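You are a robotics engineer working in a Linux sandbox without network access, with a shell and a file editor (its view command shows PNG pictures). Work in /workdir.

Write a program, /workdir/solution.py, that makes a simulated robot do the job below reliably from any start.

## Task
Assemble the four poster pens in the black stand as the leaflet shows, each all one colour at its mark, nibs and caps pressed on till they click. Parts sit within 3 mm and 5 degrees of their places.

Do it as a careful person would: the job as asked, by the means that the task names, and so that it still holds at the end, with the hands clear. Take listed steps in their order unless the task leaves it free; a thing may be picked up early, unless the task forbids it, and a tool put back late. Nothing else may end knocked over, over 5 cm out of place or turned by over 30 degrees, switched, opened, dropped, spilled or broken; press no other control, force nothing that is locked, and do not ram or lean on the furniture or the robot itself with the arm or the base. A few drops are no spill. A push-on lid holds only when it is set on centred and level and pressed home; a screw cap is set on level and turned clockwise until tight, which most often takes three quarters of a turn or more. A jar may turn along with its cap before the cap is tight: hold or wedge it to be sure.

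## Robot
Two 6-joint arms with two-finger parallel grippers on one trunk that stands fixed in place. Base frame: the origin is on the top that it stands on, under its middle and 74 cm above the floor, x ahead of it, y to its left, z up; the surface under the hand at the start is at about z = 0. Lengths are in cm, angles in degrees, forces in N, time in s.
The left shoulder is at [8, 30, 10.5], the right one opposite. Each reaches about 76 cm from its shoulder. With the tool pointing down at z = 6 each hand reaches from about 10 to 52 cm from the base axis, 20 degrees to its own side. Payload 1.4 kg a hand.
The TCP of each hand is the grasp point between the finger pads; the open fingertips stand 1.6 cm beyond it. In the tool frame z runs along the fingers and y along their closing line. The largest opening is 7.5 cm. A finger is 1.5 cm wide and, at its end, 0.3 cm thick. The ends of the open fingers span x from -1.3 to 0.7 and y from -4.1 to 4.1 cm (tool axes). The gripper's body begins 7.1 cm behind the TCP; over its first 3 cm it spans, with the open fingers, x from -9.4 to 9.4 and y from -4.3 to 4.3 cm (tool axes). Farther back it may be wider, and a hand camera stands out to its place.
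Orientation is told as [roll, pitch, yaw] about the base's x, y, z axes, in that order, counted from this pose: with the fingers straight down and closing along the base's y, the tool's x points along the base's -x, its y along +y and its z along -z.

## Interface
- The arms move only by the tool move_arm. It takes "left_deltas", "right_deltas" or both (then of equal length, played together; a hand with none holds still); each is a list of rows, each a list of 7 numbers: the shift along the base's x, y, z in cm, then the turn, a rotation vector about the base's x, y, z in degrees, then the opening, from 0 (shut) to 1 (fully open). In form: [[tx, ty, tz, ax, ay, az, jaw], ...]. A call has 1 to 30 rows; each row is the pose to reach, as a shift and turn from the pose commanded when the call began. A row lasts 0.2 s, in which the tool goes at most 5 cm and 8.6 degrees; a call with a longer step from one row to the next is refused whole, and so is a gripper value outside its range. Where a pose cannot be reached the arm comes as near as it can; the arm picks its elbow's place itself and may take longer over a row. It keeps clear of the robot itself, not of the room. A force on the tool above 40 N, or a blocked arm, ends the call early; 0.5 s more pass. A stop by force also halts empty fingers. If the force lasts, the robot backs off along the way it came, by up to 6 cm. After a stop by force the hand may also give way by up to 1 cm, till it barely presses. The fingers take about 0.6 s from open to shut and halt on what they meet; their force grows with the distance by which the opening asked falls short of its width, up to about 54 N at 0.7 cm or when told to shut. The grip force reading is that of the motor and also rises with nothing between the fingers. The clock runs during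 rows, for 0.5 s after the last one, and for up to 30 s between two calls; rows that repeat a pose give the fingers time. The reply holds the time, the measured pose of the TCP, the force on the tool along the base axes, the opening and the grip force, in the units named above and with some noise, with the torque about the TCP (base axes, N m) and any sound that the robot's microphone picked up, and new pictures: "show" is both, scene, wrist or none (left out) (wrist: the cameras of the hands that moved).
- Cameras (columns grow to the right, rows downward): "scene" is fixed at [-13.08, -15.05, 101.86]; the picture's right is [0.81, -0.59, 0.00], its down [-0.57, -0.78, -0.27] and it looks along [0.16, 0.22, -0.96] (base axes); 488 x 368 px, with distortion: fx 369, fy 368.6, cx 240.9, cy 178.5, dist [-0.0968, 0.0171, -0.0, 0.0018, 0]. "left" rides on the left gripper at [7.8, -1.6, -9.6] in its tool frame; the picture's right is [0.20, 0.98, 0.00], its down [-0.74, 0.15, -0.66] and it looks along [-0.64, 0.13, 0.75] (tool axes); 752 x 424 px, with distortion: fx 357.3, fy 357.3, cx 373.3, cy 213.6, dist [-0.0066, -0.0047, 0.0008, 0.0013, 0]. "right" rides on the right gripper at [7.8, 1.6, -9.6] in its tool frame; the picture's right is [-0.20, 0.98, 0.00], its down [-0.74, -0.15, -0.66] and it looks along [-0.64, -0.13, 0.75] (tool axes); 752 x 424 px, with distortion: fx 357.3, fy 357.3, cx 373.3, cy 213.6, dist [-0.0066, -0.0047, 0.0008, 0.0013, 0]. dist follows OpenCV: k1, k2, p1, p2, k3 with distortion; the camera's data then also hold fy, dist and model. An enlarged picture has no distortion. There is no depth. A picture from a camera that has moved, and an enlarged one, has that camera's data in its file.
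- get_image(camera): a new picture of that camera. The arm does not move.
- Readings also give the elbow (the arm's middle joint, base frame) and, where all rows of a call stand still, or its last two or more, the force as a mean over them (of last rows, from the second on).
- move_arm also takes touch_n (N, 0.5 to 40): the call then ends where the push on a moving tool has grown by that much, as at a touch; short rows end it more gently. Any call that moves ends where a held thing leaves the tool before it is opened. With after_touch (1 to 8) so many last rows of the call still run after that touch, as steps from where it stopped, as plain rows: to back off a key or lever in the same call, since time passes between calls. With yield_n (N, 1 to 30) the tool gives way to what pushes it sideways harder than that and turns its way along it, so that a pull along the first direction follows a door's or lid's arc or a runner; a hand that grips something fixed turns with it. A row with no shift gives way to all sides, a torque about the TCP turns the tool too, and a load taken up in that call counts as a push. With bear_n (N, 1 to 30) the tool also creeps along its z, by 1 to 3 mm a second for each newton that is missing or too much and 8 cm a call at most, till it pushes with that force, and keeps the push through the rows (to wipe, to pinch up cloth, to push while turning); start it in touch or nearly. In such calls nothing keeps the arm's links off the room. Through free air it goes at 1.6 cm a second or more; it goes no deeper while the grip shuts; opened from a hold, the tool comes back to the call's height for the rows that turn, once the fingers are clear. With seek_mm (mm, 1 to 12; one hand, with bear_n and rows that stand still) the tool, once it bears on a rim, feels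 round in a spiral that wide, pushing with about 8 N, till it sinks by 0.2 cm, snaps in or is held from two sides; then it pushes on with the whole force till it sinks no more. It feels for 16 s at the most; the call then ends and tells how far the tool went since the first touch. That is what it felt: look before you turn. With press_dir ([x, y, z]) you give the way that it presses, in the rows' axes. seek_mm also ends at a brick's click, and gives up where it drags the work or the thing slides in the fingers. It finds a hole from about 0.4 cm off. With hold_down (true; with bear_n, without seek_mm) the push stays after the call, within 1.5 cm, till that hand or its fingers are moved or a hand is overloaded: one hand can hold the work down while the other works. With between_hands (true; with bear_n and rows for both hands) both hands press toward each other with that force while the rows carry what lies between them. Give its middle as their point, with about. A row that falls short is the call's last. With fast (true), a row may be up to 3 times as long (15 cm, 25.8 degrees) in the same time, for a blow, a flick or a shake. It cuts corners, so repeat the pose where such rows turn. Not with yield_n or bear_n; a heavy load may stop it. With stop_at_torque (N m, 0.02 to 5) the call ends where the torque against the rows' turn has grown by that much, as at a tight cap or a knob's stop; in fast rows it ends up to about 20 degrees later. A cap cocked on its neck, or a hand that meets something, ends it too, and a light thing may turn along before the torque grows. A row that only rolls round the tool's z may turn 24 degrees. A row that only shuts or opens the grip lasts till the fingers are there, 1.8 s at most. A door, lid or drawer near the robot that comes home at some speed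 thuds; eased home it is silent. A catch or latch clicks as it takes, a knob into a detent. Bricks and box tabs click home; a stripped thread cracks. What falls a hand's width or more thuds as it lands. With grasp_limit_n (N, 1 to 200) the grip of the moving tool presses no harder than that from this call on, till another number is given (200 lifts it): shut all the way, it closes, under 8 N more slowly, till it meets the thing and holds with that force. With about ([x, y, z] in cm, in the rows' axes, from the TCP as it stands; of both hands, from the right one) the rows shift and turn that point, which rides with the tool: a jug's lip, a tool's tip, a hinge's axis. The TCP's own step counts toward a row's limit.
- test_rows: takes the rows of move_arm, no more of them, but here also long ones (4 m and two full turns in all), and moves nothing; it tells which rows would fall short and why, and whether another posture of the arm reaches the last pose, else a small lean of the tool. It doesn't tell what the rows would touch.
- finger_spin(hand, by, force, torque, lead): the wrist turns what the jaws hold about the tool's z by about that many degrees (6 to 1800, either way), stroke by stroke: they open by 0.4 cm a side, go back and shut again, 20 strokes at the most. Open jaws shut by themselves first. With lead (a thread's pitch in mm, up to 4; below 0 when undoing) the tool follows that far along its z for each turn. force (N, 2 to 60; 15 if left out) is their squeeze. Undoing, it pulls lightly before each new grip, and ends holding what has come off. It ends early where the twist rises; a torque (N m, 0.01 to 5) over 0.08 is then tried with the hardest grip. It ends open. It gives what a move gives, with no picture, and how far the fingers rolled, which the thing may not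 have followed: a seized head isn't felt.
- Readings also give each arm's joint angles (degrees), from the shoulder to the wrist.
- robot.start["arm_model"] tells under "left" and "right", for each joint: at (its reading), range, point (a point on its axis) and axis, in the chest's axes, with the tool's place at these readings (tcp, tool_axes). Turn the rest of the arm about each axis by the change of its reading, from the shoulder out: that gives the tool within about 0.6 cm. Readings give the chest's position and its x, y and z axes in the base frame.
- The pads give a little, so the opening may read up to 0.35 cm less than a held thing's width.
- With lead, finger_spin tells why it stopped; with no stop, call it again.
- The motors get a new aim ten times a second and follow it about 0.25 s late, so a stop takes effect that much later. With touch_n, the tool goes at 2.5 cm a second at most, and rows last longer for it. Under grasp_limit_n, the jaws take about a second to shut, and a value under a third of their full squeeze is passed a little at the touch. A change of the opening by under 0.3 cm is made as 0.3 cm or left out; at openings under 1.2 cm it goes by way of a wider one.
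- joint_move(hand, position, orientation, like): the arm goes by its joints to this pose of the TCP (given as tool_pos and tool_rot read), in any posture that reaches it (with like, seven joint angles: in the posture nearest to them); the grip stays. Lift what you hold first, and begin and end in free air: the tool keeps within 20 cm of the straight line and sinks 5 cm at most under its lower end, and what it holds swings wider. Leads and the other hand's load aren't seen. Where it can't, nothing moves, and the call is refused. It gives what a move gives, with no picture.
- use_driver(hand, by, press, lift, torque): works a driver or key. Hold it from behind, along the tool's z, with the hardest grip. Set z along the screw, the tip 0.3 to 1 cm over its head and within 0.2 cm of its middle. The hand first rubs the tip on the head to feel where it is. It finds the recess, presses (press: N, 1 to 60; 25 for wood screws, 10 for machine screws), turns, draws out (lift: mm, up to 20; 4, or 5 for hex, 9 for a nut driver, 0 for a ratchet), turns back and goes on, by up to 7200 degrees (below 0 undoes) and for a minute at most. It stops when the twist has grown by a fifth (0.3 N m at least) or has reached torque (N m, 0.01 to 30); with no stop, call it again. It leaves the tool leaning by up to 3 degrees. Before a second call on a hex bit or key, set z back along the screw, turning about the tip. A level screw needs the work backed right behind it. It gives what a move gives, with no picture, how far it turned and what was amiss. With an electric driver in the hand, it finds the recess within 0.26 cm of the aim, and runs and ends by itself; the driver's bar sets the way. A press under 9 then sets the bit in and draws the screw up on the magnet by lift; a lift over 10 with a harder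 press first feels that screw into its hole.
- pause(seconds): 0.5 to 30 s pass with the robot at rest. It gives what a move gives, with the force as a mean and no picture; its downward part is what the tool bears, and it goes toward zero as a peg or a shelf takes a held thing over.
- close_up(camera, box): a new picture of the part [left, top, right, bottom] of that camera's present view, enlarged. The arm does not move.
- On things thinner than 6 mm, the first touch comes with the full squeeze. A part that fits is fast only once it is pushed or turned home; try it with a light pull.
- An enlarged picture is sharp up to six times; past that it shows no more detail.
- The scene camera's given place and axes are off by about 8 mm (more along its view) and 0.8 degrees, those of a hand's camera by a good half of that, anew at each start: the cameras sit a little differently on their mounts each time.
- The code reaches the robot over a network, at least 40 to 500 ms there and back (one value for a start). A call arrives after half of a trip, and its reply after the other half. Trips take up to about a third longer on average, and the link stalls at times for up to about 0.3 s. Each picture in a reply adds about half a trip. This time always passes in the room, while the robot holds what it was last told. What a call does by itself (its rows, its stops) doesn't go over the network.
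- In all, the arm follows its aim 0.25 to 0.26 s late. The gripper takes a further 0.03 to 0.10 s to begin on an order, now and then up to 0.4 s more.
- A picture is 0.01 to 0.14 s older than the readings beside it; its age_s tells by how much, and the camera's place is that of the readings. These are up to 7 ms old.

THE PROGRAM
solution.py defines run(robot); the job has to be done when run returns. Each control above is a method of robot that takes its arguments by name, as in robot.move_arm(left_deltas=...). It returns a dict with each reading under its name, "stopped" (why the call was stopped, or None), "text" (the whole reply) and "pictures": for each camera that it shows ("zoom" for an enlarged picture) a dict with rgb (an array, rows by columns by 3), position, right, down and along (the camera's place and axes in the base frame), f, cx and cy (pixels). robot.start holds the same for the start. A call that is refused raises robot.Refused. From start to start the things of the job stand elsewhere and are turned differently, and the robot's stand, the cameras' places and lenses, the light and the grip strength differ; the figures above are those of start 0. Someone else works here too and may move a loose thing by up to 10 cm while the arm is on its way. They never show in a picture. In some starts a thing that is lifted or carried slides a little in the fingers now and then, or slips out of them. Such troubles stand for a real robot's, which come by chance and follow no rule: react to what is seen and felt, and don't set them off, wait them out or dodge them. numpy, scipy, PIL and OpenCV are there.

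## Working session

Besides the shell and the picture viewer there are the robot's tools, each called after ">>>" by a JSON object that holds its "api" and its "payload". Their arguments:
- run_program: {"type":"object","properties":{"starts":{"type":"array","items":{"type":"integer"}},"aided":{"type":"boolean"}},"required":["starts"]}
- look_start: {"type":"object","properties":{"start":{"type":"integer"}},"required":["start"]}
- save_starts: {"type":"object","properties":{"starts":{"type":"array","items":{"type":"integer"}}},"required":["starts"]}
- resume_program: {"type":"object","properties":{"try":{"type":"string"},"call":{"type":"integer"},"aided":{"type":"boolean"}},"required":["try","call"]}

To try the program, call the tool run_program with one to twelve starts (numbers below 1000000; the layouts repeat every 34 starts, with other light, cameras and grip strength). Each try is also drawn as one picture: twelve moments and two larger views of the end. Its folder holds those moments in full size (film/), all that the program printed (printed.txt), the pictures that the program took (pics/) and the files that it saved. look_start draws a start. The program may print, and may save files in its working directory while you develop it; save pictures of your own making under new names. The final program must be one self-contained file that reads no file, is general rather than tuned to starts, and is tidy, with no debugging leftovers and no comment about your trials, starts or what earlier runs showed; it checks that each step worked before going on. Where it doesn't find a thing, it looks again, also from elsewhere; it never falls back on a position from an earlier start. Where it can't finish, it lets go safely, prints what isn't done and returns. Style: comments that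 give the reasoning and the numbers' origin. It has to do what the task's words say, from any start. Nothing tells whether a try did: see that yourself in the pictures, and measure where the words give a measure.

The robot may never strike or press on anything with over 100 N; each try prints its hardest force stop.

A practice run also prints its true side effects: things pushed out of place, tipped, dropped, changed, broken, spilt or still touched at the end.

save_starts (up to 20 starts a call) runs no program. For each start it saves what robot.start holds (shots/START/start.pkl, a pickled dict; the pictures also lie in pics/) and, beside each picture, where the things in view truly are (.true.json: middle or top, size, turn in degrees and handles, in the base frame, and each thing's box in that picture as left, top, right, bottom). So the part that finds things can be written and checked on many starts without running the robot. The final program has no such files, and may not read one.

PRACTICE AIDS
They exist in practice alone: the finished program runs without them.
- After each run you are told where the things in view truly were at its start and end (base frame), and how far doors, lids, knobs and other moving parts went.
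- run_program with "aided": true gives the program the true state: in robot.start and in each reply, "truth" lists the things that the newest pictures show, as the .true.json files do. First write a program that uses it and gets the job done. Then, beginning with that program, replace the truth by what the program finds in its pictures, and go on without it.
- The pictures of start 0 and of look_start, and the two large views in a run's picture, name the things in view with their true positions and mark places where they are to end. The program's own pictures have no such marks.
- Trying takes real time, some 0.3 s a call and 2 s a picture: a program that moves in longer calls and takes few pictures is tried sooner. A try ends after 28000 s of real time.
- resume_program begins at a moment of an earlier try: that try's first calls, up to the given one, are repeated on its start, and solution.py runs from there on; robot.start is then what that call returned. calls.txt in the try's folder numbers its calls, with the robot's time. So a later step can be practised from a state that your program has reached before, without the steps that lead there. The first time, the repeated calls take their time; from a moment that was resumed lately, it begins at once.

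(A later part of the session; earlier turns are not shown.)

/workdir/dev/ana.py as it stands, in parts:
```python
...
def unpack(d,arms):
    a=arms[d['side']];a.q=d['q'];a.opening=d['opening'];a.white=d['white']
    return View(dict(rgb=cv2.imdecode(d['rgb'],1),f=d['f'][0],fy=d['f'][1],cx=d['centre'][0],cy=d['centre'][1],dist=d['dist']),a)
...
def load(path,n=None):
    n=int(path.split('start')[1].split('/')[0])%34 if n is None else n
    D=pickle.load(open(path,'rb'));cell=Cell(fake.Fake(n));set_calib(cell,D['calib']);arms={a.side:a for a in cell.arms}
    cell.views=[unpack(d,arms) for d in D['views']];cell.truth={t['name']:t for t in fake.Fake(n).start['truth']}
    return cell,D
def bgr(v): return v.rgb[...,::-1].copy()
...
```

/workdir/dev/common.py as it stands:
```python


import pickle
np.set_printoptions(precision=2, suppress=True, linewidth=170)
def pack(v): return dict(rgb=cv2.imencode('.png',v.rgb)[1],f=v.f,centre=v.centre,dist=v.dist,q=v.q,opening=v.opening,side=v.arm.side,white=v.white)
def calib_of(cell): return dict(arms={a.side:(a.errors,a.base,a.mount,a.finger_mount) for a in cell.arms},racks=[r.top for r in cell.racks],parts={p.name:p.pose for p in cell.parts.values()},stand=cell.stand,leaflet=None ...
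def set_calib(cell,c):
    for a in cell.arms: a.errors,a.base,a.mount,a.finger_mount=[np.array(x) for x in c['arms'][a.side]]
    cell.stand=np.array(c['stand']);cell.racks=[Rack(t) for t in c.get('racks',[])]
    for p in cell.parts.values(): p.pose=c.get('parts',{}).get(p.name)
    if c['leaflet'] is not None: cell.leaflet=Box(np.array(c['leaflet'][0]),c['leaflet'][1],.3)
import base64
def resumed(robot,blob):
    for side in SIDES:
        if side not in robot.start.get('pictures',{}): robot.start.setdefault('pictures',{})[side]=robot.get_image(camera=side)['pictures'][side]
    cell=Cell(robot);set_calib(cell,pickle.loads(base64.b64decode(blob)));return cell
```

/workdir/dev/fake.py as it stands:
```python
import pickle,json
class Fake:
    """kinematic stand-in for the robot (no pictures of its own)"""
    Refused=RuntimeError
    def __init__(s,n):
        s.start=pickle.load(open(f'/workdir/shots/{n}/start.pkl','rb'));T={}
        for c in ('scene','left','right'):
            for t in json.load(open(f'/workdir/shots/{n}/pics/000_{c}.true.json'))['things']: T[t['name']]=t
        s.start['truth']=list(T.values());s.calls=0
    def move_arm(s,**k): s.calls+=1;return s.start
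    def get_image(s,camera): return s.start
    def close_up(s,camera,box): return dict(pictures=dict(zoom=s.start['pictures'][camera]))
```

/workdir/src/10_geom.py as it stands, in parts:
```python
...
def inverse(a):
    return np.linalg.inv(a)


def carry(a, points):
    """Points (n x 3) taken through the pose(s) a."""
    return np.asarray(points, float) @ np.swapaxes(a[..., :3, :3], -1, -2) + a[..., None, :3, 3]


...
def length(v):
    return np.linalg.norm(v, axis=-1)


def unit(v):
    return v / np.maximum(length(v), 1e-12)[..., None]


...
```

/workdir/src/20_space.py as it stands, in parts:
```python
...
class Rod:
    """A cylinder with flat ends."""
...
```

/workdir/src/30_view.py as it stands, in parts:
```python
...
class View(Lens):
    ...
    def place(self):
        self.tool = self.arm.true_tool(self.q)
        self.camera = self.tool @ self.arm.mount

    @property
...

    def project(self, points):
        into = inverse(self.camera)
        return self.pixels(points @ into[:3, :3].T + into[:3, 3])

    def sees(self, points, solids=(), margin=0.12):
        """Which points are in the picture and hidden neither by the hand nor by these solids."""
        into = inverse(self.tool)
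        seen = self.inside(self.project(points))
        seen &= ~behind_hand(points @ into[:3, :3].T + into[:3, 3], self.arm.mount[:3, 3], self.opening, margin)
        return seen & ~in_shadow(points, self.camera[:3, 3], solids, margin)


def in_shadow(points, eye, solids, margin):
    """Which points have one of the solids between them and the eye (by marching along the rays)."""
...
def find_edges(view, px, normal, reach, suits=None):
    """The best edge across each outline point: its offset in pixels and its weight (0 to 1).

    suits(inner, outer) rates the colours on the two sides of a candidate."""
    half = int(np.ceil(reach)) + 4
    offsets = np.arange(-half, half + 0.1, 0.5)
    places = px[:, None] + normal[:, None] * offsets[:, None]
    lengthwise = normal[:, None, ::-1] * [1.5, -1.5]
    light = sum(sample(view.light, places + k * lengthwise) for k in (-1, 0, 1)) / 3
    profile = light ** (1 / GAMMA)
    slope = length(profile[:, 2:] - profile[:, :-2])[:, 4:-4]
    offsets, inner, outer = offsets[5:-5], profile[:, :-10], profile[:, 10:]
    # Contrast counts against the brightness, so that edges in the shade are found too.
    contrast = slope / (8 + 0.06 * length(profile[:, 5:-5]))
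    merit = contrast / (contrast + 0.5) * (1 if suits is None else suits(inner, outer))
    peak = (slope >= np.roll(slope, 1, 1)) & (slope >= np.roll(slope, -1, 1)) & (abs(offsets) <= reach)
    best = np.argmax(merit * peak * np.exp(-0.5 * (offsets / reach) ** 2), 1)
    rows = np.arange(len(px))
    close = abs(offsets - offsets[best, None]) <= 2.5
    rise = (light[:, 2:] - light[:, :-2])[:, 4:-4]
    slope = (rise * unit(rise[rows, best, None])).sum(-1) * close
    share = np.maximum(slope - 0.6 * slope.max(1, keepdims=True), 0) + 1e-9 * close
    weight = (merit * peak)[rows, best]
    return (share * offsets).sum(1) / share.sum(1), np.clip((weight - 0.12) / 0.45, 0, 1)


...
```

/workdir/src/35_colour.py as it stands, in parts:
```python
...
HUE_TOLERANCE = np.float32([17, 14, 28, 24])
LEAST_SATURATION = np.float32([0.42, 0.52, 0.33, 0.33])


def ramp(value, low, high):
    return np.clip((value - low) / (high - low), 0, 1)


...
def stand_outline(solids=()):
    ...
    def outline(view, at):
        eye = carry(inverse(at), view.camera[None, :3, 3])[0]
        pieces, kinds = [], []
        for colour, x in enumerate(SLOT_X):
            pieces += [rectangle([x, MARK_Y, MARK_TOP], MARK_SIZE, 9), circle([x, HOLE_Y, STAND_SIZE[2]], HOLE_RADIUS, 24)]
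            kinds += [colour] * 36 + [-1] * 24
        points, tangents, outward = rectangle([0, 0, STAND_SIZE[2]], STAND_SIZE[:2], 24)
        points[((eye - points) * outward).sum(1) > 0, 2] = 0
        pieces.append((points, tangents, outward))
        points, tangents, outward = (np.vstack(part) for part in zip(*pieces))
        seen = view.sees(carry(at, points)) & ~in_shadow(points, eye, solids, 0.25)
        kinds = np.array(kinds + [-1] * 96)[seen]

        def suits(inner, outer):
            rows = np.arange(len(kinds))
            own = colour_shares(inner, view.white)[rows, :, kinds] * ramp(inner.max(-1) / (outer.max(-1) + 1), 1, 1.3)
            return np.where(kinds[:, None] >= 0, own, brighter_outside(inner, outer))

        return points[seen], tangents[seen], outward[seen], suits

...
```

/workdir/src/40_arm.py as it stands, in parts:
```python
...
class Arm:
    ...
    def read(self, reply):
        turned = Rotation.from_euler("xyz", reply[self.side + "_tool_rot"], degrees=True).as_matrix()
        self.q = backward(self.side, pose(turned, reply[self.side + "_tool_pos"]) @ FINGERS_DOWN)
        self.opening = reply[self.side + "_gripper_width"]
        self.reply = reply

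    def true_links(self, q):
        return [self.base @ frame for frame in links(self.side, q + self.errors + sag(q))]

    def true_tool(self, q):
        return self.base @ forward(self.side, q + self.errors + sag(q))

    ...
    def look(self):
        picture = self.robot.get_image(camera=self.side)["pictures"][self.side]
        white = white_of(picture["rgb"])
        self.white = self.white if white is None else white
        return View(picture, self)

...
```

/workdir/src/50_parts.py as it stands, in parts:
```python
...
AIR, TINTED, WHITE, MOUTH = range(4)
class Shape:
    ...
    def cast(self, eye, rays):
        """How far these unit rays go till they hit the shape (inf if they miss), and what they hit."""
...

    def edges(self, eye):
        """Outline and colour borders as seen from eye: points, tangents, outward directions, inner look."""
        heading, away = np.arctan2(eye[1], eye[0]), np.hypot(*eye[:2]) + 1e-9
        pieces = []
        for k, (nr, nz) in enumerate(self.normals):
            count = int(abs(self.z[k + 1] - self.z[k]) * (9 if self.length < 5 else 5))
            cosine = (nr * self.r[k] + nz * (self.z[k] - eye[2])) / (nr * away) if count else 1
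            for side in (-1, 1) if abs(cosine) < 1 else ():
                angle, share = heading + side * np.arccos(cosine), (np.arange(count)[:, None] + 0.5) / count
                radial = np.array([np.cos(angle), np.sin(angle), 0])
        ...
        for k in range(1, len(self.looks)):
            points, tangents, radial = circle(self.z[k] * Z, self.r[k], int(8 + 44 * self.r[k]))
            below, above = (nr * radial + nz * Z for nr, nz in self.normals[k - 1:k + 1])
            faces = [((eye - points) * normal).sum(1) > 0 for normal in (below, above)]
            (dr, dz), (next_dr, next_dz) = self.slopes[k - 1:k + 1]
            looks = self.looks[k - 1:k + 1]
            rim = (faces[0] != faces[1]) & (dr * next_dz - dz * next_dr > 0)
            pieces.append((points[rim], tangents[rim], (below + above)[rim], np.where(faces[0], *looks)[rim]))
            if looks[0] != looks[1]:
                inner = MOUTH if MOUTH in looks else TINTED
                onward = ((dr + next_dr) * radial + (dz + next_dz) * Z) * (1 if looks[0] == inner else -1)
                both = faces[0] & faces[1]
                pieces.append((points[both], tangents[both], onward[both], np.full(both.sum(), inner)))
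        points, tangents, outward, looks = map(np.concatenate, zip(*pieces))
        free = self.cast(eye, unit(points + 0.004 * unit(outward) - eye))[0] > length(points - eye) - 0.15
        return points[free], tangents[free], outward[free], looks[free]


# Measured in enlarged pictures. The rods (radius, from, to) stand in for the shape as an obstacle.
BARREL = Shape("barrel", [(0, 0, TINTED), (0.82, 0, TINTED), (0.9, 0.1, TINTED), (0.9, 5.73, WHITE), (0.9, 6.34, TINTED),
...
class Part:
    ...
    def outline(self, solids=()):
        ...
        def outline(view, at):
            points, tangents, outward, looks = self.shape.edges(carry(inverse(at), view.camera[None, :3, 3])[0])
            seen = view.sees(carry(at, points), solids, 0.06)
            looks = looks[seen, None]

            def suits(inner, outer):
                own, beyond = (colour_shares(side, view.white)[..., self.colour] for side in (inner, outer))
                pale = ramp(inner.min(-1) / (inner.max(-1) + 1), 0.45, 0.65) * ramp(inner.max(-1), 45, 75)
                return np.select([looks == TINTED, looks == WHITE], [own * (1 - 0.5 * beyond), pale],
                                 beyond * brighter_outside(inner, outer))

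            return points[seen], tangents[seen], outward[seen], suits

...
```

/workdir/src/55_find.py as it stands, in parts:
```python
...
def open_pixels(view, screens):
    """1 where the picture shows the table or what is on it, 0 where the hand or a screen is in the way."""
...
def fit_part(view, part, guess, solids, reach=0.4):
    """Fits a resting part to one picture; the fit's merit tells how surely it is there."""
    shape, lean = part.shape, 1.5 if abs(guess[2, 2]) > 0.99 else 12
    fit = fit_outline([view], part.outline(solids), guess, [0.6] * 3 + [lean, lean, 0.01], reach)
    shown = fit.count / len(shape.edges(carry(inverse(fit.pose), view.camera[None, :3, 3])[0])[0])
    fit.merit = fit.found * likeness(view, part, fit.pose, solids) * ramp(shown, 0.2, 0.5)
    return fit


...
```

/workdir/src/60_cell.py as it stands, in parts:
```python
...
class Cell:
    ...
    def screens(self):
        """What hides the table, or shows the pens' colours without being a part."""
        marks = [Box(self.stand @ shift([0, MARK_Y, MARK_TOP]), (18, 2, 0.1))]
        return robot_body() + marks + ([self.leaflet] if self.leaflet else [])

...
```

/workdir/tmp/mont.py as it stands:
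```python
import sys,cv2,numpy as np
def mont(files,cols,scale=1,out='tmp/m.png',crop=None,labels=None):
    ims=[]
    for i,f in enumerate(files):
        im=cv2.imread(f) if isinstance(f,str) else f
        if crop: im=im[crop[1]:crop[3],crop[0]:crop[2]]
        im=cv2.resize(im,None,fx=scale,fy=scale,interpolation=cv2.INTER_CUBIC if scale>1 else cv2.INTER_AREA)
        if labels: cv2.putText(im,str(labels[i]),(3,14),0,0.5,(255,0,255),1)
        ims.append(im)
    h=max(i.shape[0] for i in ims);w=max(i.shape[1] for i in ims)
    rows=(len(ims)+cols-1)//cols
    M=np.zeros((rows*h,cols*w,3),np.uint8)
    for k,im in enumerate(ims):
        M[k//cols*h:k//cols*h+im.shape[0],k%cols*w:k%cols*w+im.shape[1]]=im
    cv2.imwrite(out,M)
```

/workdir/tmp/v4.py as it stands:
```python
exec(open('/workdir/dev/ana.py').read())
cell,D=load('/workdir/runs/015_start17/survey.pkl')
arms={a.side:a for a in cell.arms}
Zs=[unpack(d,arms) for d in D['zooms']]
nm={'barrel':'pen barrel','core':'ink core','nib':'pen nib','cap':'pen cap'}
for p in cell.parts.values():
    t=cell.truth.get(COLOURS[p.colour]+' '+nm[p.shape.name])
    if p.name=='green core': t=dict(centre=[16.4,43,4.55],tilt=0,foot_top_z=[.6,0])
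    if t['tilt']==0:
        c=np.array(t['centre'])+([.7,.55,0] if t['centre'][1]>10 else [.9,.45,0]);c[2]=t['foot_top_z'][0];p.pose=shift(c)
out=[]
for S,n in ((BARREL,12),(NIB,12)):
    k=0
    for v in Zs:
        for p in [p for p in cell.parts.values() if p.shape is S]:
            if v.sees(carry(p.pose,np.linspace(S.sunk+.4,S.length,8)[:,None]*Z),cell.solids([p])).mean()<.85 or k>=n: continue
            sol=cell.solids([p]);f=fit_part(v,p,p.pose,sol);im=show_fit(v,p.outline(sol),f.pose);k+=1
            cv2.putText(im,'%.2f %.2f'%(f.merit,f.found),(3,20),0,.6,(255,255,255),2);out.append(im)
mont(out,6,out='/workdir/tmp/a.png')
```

View /workdir/tmp/a.png

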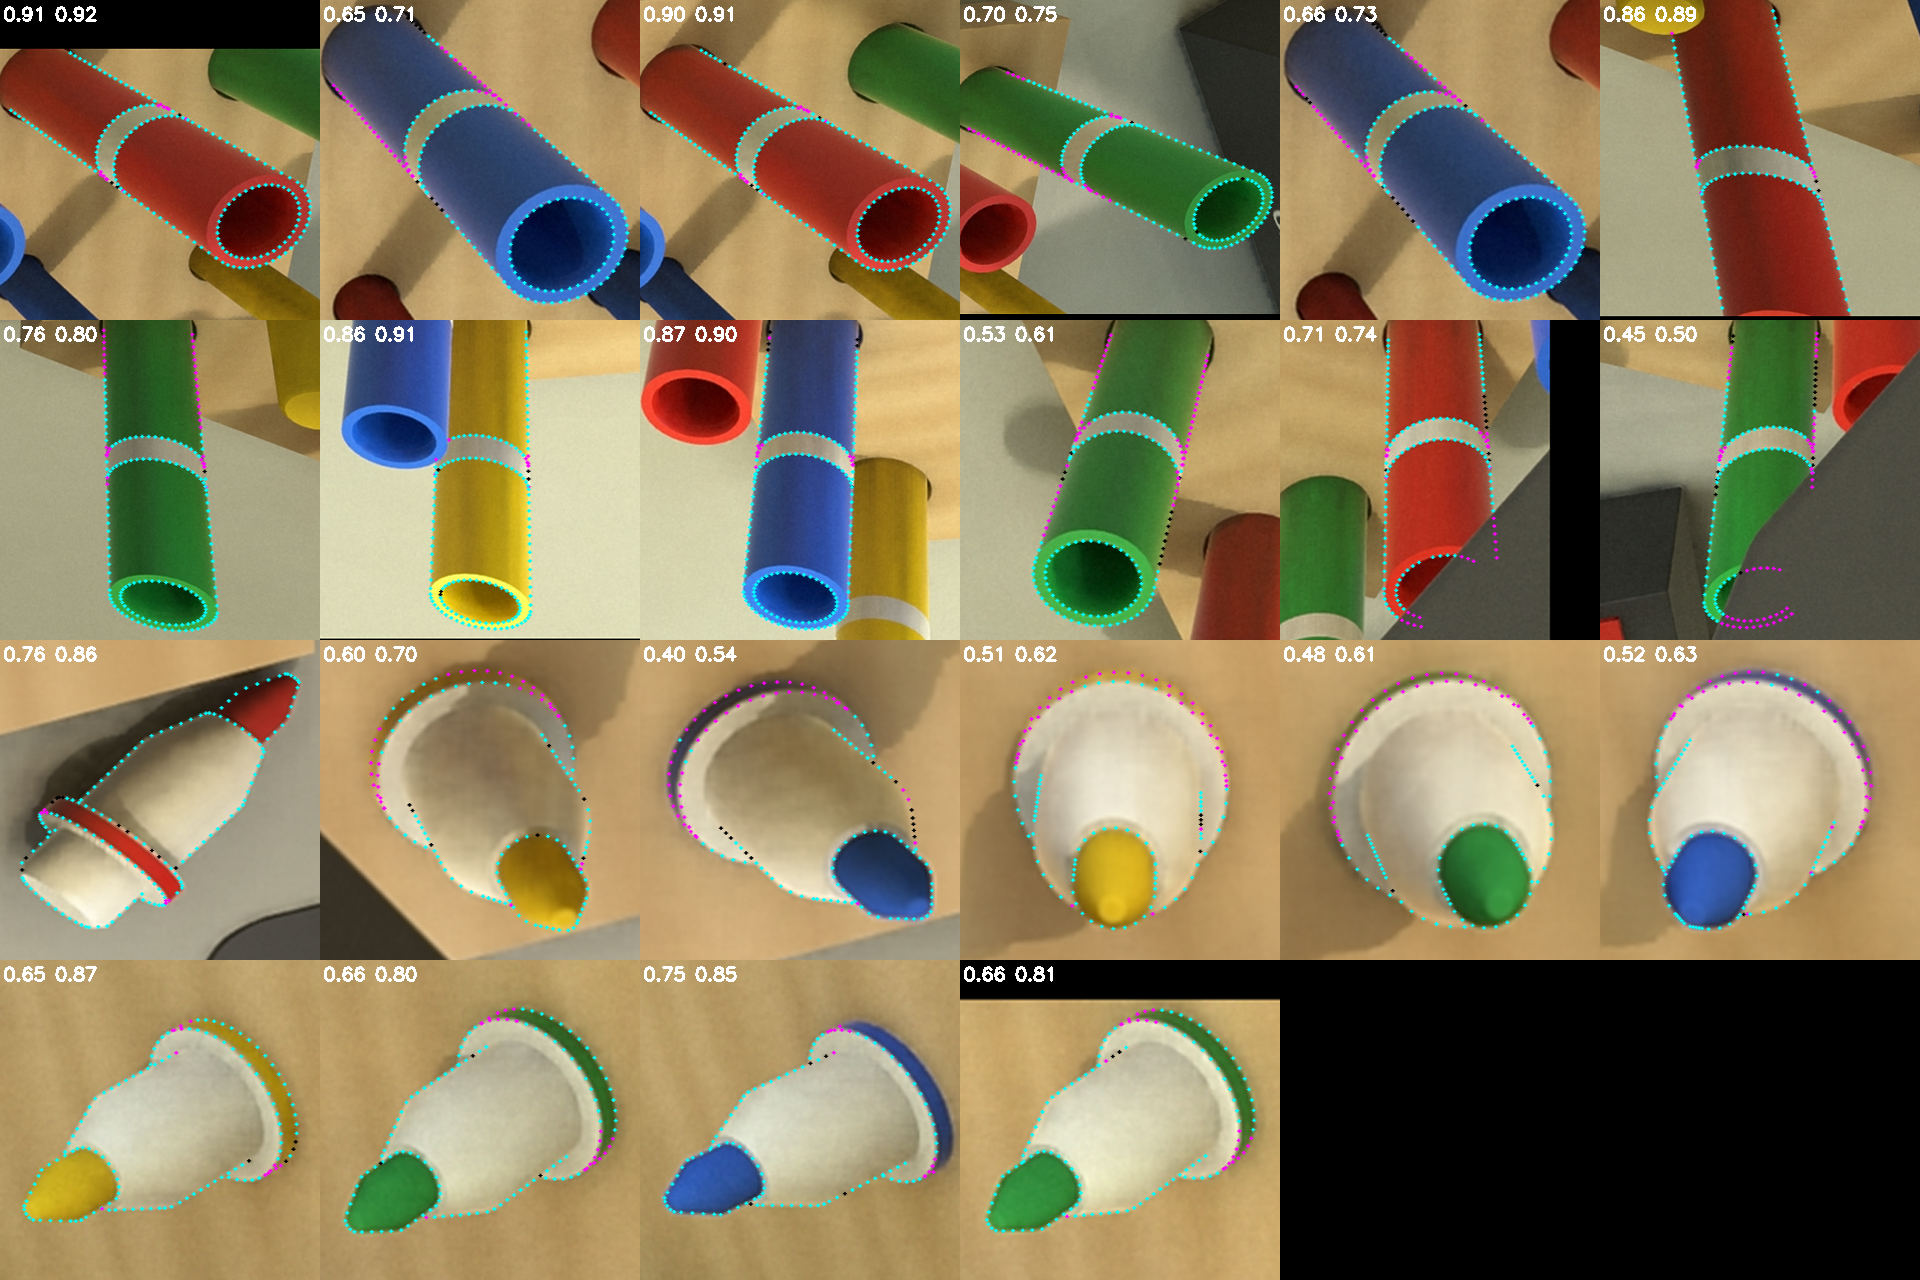

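```bash
cd /workdir && python3 - <<'E'
s=open('src/30_view.py').read()
s=s.replace('''        self.tool = self.arm.true_tool(self.q)
        self.camera = self.tool @ self.arm.mount
''','''        frames = self.arm.true_links(self.q)
        self.tool, self.upper_arm = frames[6], Rod(frames[1][:3, 3], frames[2][:3, 3], 4.6)
        self.camera = self.tool @ self.arm.mount
''')
s=s.replace('''hidden neither by the hand nor by these solids''','''hidden neither by the arm nor by these solids''')
s=s.replace('''in_shadow(points, self.camera[:3, 3], solids, margin)''','''in_shadow(points, self.camera[:3, 3], [self.upper_arm, *solids], margin)''')
s=s.replace('''    half = int(np.ceil(reach)) + 4
    offsets = np.arange(-half, half + 0.1, 0.5)
''','''    half = int(np.ceil(reach)) + 4
    offsets = np.arange(-half - 4, half + 0.1, 0.5)
''')
open('src/30_view.py','w').write(s)
s=open('src/50_parts.py').read()
s=s.replace('''    def edges(self, eye):
        """Outline and colour borders as seen from eye: points, tangents, outward directions, inner look."""''','''    def edges(self, eye, blur):
        """Outline and colour borders as seen from eye: points, tangents, outward directions, inner look.

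        Edges of strips that look narrower than the angle blur (radians) are left out."""''')
a=s.index("            if looks[0] != looks[1]:");b=s.index("# Measured in enlarged")
s=s[:a]+'''            onward, both = (dr + next_dr) * radial + (dz + next_dz) * Z, faces[0] & faces[1]
            for inner, sign in zip(looks, (1, -1)) if looks[0] != looks[1] else ():
                if inner == MOUTH or MOUTH not in looks:
                    pieces.append((points[both], tangents[both], sign * onward[both], np.full(both.sum(), inner)))
        points, tangents, outward, looks = map(np.concatenate, zip(*pieces))
        rays = unit(points - eye)
        across = unit(np.cross(rays, tangents))
        across *= np.sign((across * outward).sum(1, keepdims=True))
        free = self.cast(eye, unit(rays + 3e-4 * across))[0] > length(points - eye) - 0.15
        free &= self.cast(eye, unit(rays - blur * across))[1] == looks
        return points[free], tangents[free], outward[free], looks[free]


'''+s[b:]
s=s.replace('''            points, tangents, outward, looks = self.shape.edges(carry(inverse(at), view.camera[None, :3, 3])[0])
''','''            points, tangents, outward, looks = self.shape.edges(view.eye_in(at), 4 / view.f[0])
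''')
s=s.replace('''                return np.select([looks == TINTED''','''                # The glossy sides mirror the table; there, the colour 4 pixels further in has to do.
                change = np.log((inner + 8) / (outer + 8)) @ TINTS[self.colour]
                own = np.maximum(own, np.pad(own, ((0, 0), (8, 0)))[:, :-8] * ramp(change, 0.03, 0.15))
                return np.select([looks == TINTED''')
open('src/50_parts.py','w').write(s)
s=open('src/30_view.py').read()
s=s.replace('''    def project(self, points):''','''    def eye_in(self, at):
        return carry(inverse(at), self.camera[None, :3, 3])[0]

    def project(self, points):''')
open('src/30_view.py','w').write(s)
s=open('src/35_colour.py').read()
s=s.replace('''LEAST_SATURATION = np.float32([0.42, 0.52, 0.33, 0.33])
''','''LEAST_SATURATION = np.float32([0.42, 0.52, 0.33, 0.33])
TINTS = unit(np.array([[2.0, -1, -1], [1, 1, -2], [-1, 2, -1], [-1, 0, 1]]))  # the colours' directions from grey
''')
s=s.replace("eye = carry(inverse(at), view.camera[None, :3, 3])[0]","eye = view.eye_in(at)")
open('src/35_colour.py','w').write(s)
s=open('src/55_find.py').read()
s=s.replace("len(shape.edges(carry(inverse(fit.pose), view.camera[None, :3, 3])[0])[0])","len(shape.edges(view.eye_in(fit.pose), 4 / view.f[0])[0])")
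s=s.replace("carry(inverse(at), view.camera[None, :3, 3])[0]","view.eye_in(at)").replace("carry(inverse(at), view.camera[None, :3, 3])","view.eye_in(at)")
open('src/55_find.py','w').write(s)
E
python3 tmp/v4.py
```

```text
(no output)
```

View /workdir/tmp/a.png

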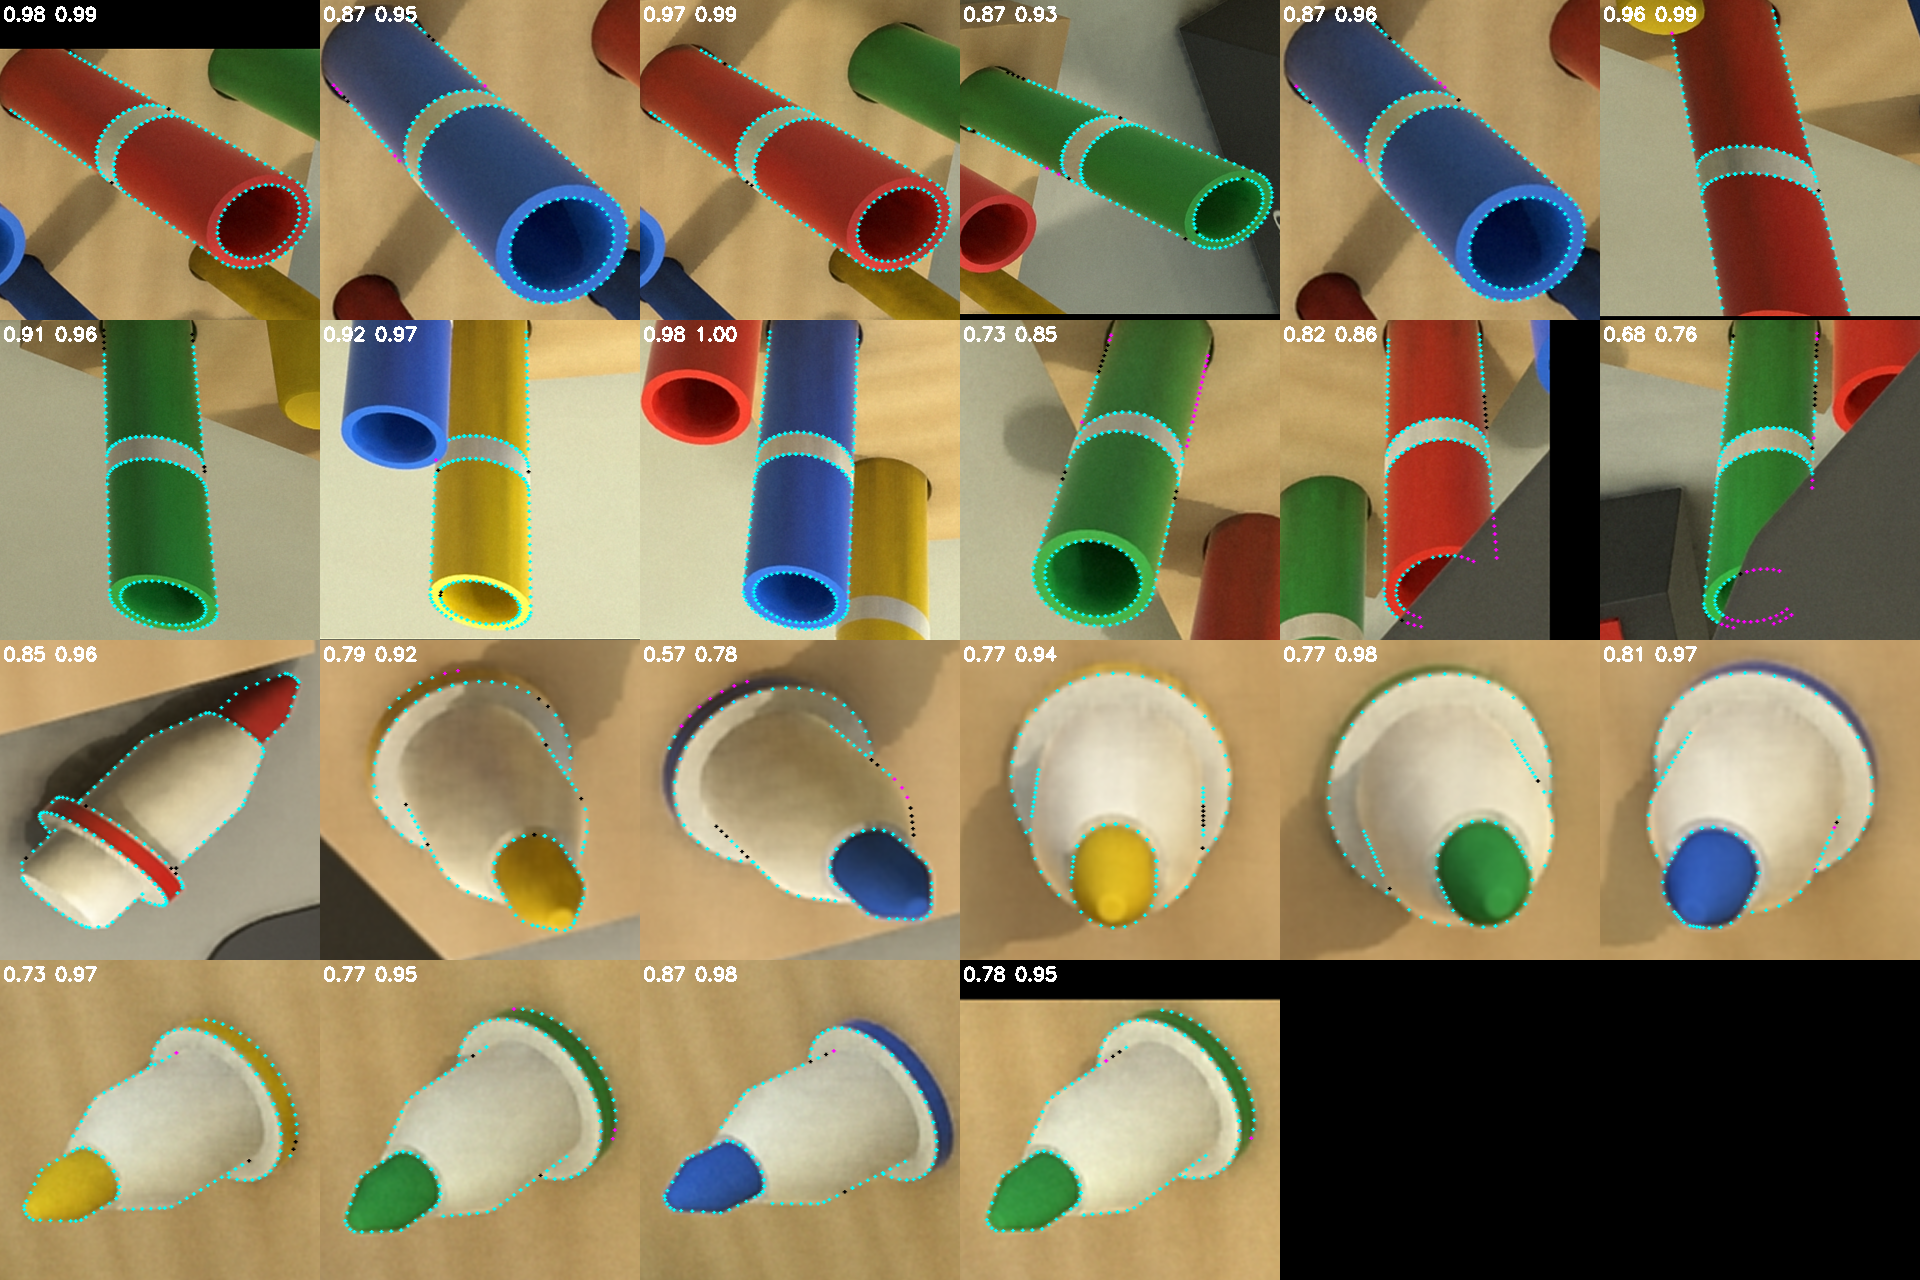

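```bash
cd /workdir && cat > tmp/v5.py <<'E'
exec(open('/workdir/dev/ana.py').read())
cell,D=load('/workdir/runs/015_start17/survey.pkl')
arms={a.side:a for a in cell.arms}
Zs=[unpack(d,arms) for d in D['zooms']]
out=[]
for k in (14,10):
    z=Zs[k];w=[v for v in cell.views if np.allclose(v.q,z.q)][0];print(z.opening,w.opening,z.q)
    for v in (w,z):
        im=bgr(v);m=(open_pixels(v,cell.screens())>.5).astype(np.uint8);im[cv2.morphologyEx(m,cv2.MORPH_GRADIENT,np.ones((2,2)))>0]=(255,0,255);out.append(im)
mont(out,2,out='/workdir/tmp/a.png')
E
python3 tmp/v5.py
```

```text
1.5 1.5 [ 25.65 -28.66 116.75  78.14  12.67 -90.01]
1.5 1.5 [-59.97 -36.53 117.62  80.18 -11.64  55.74]
```

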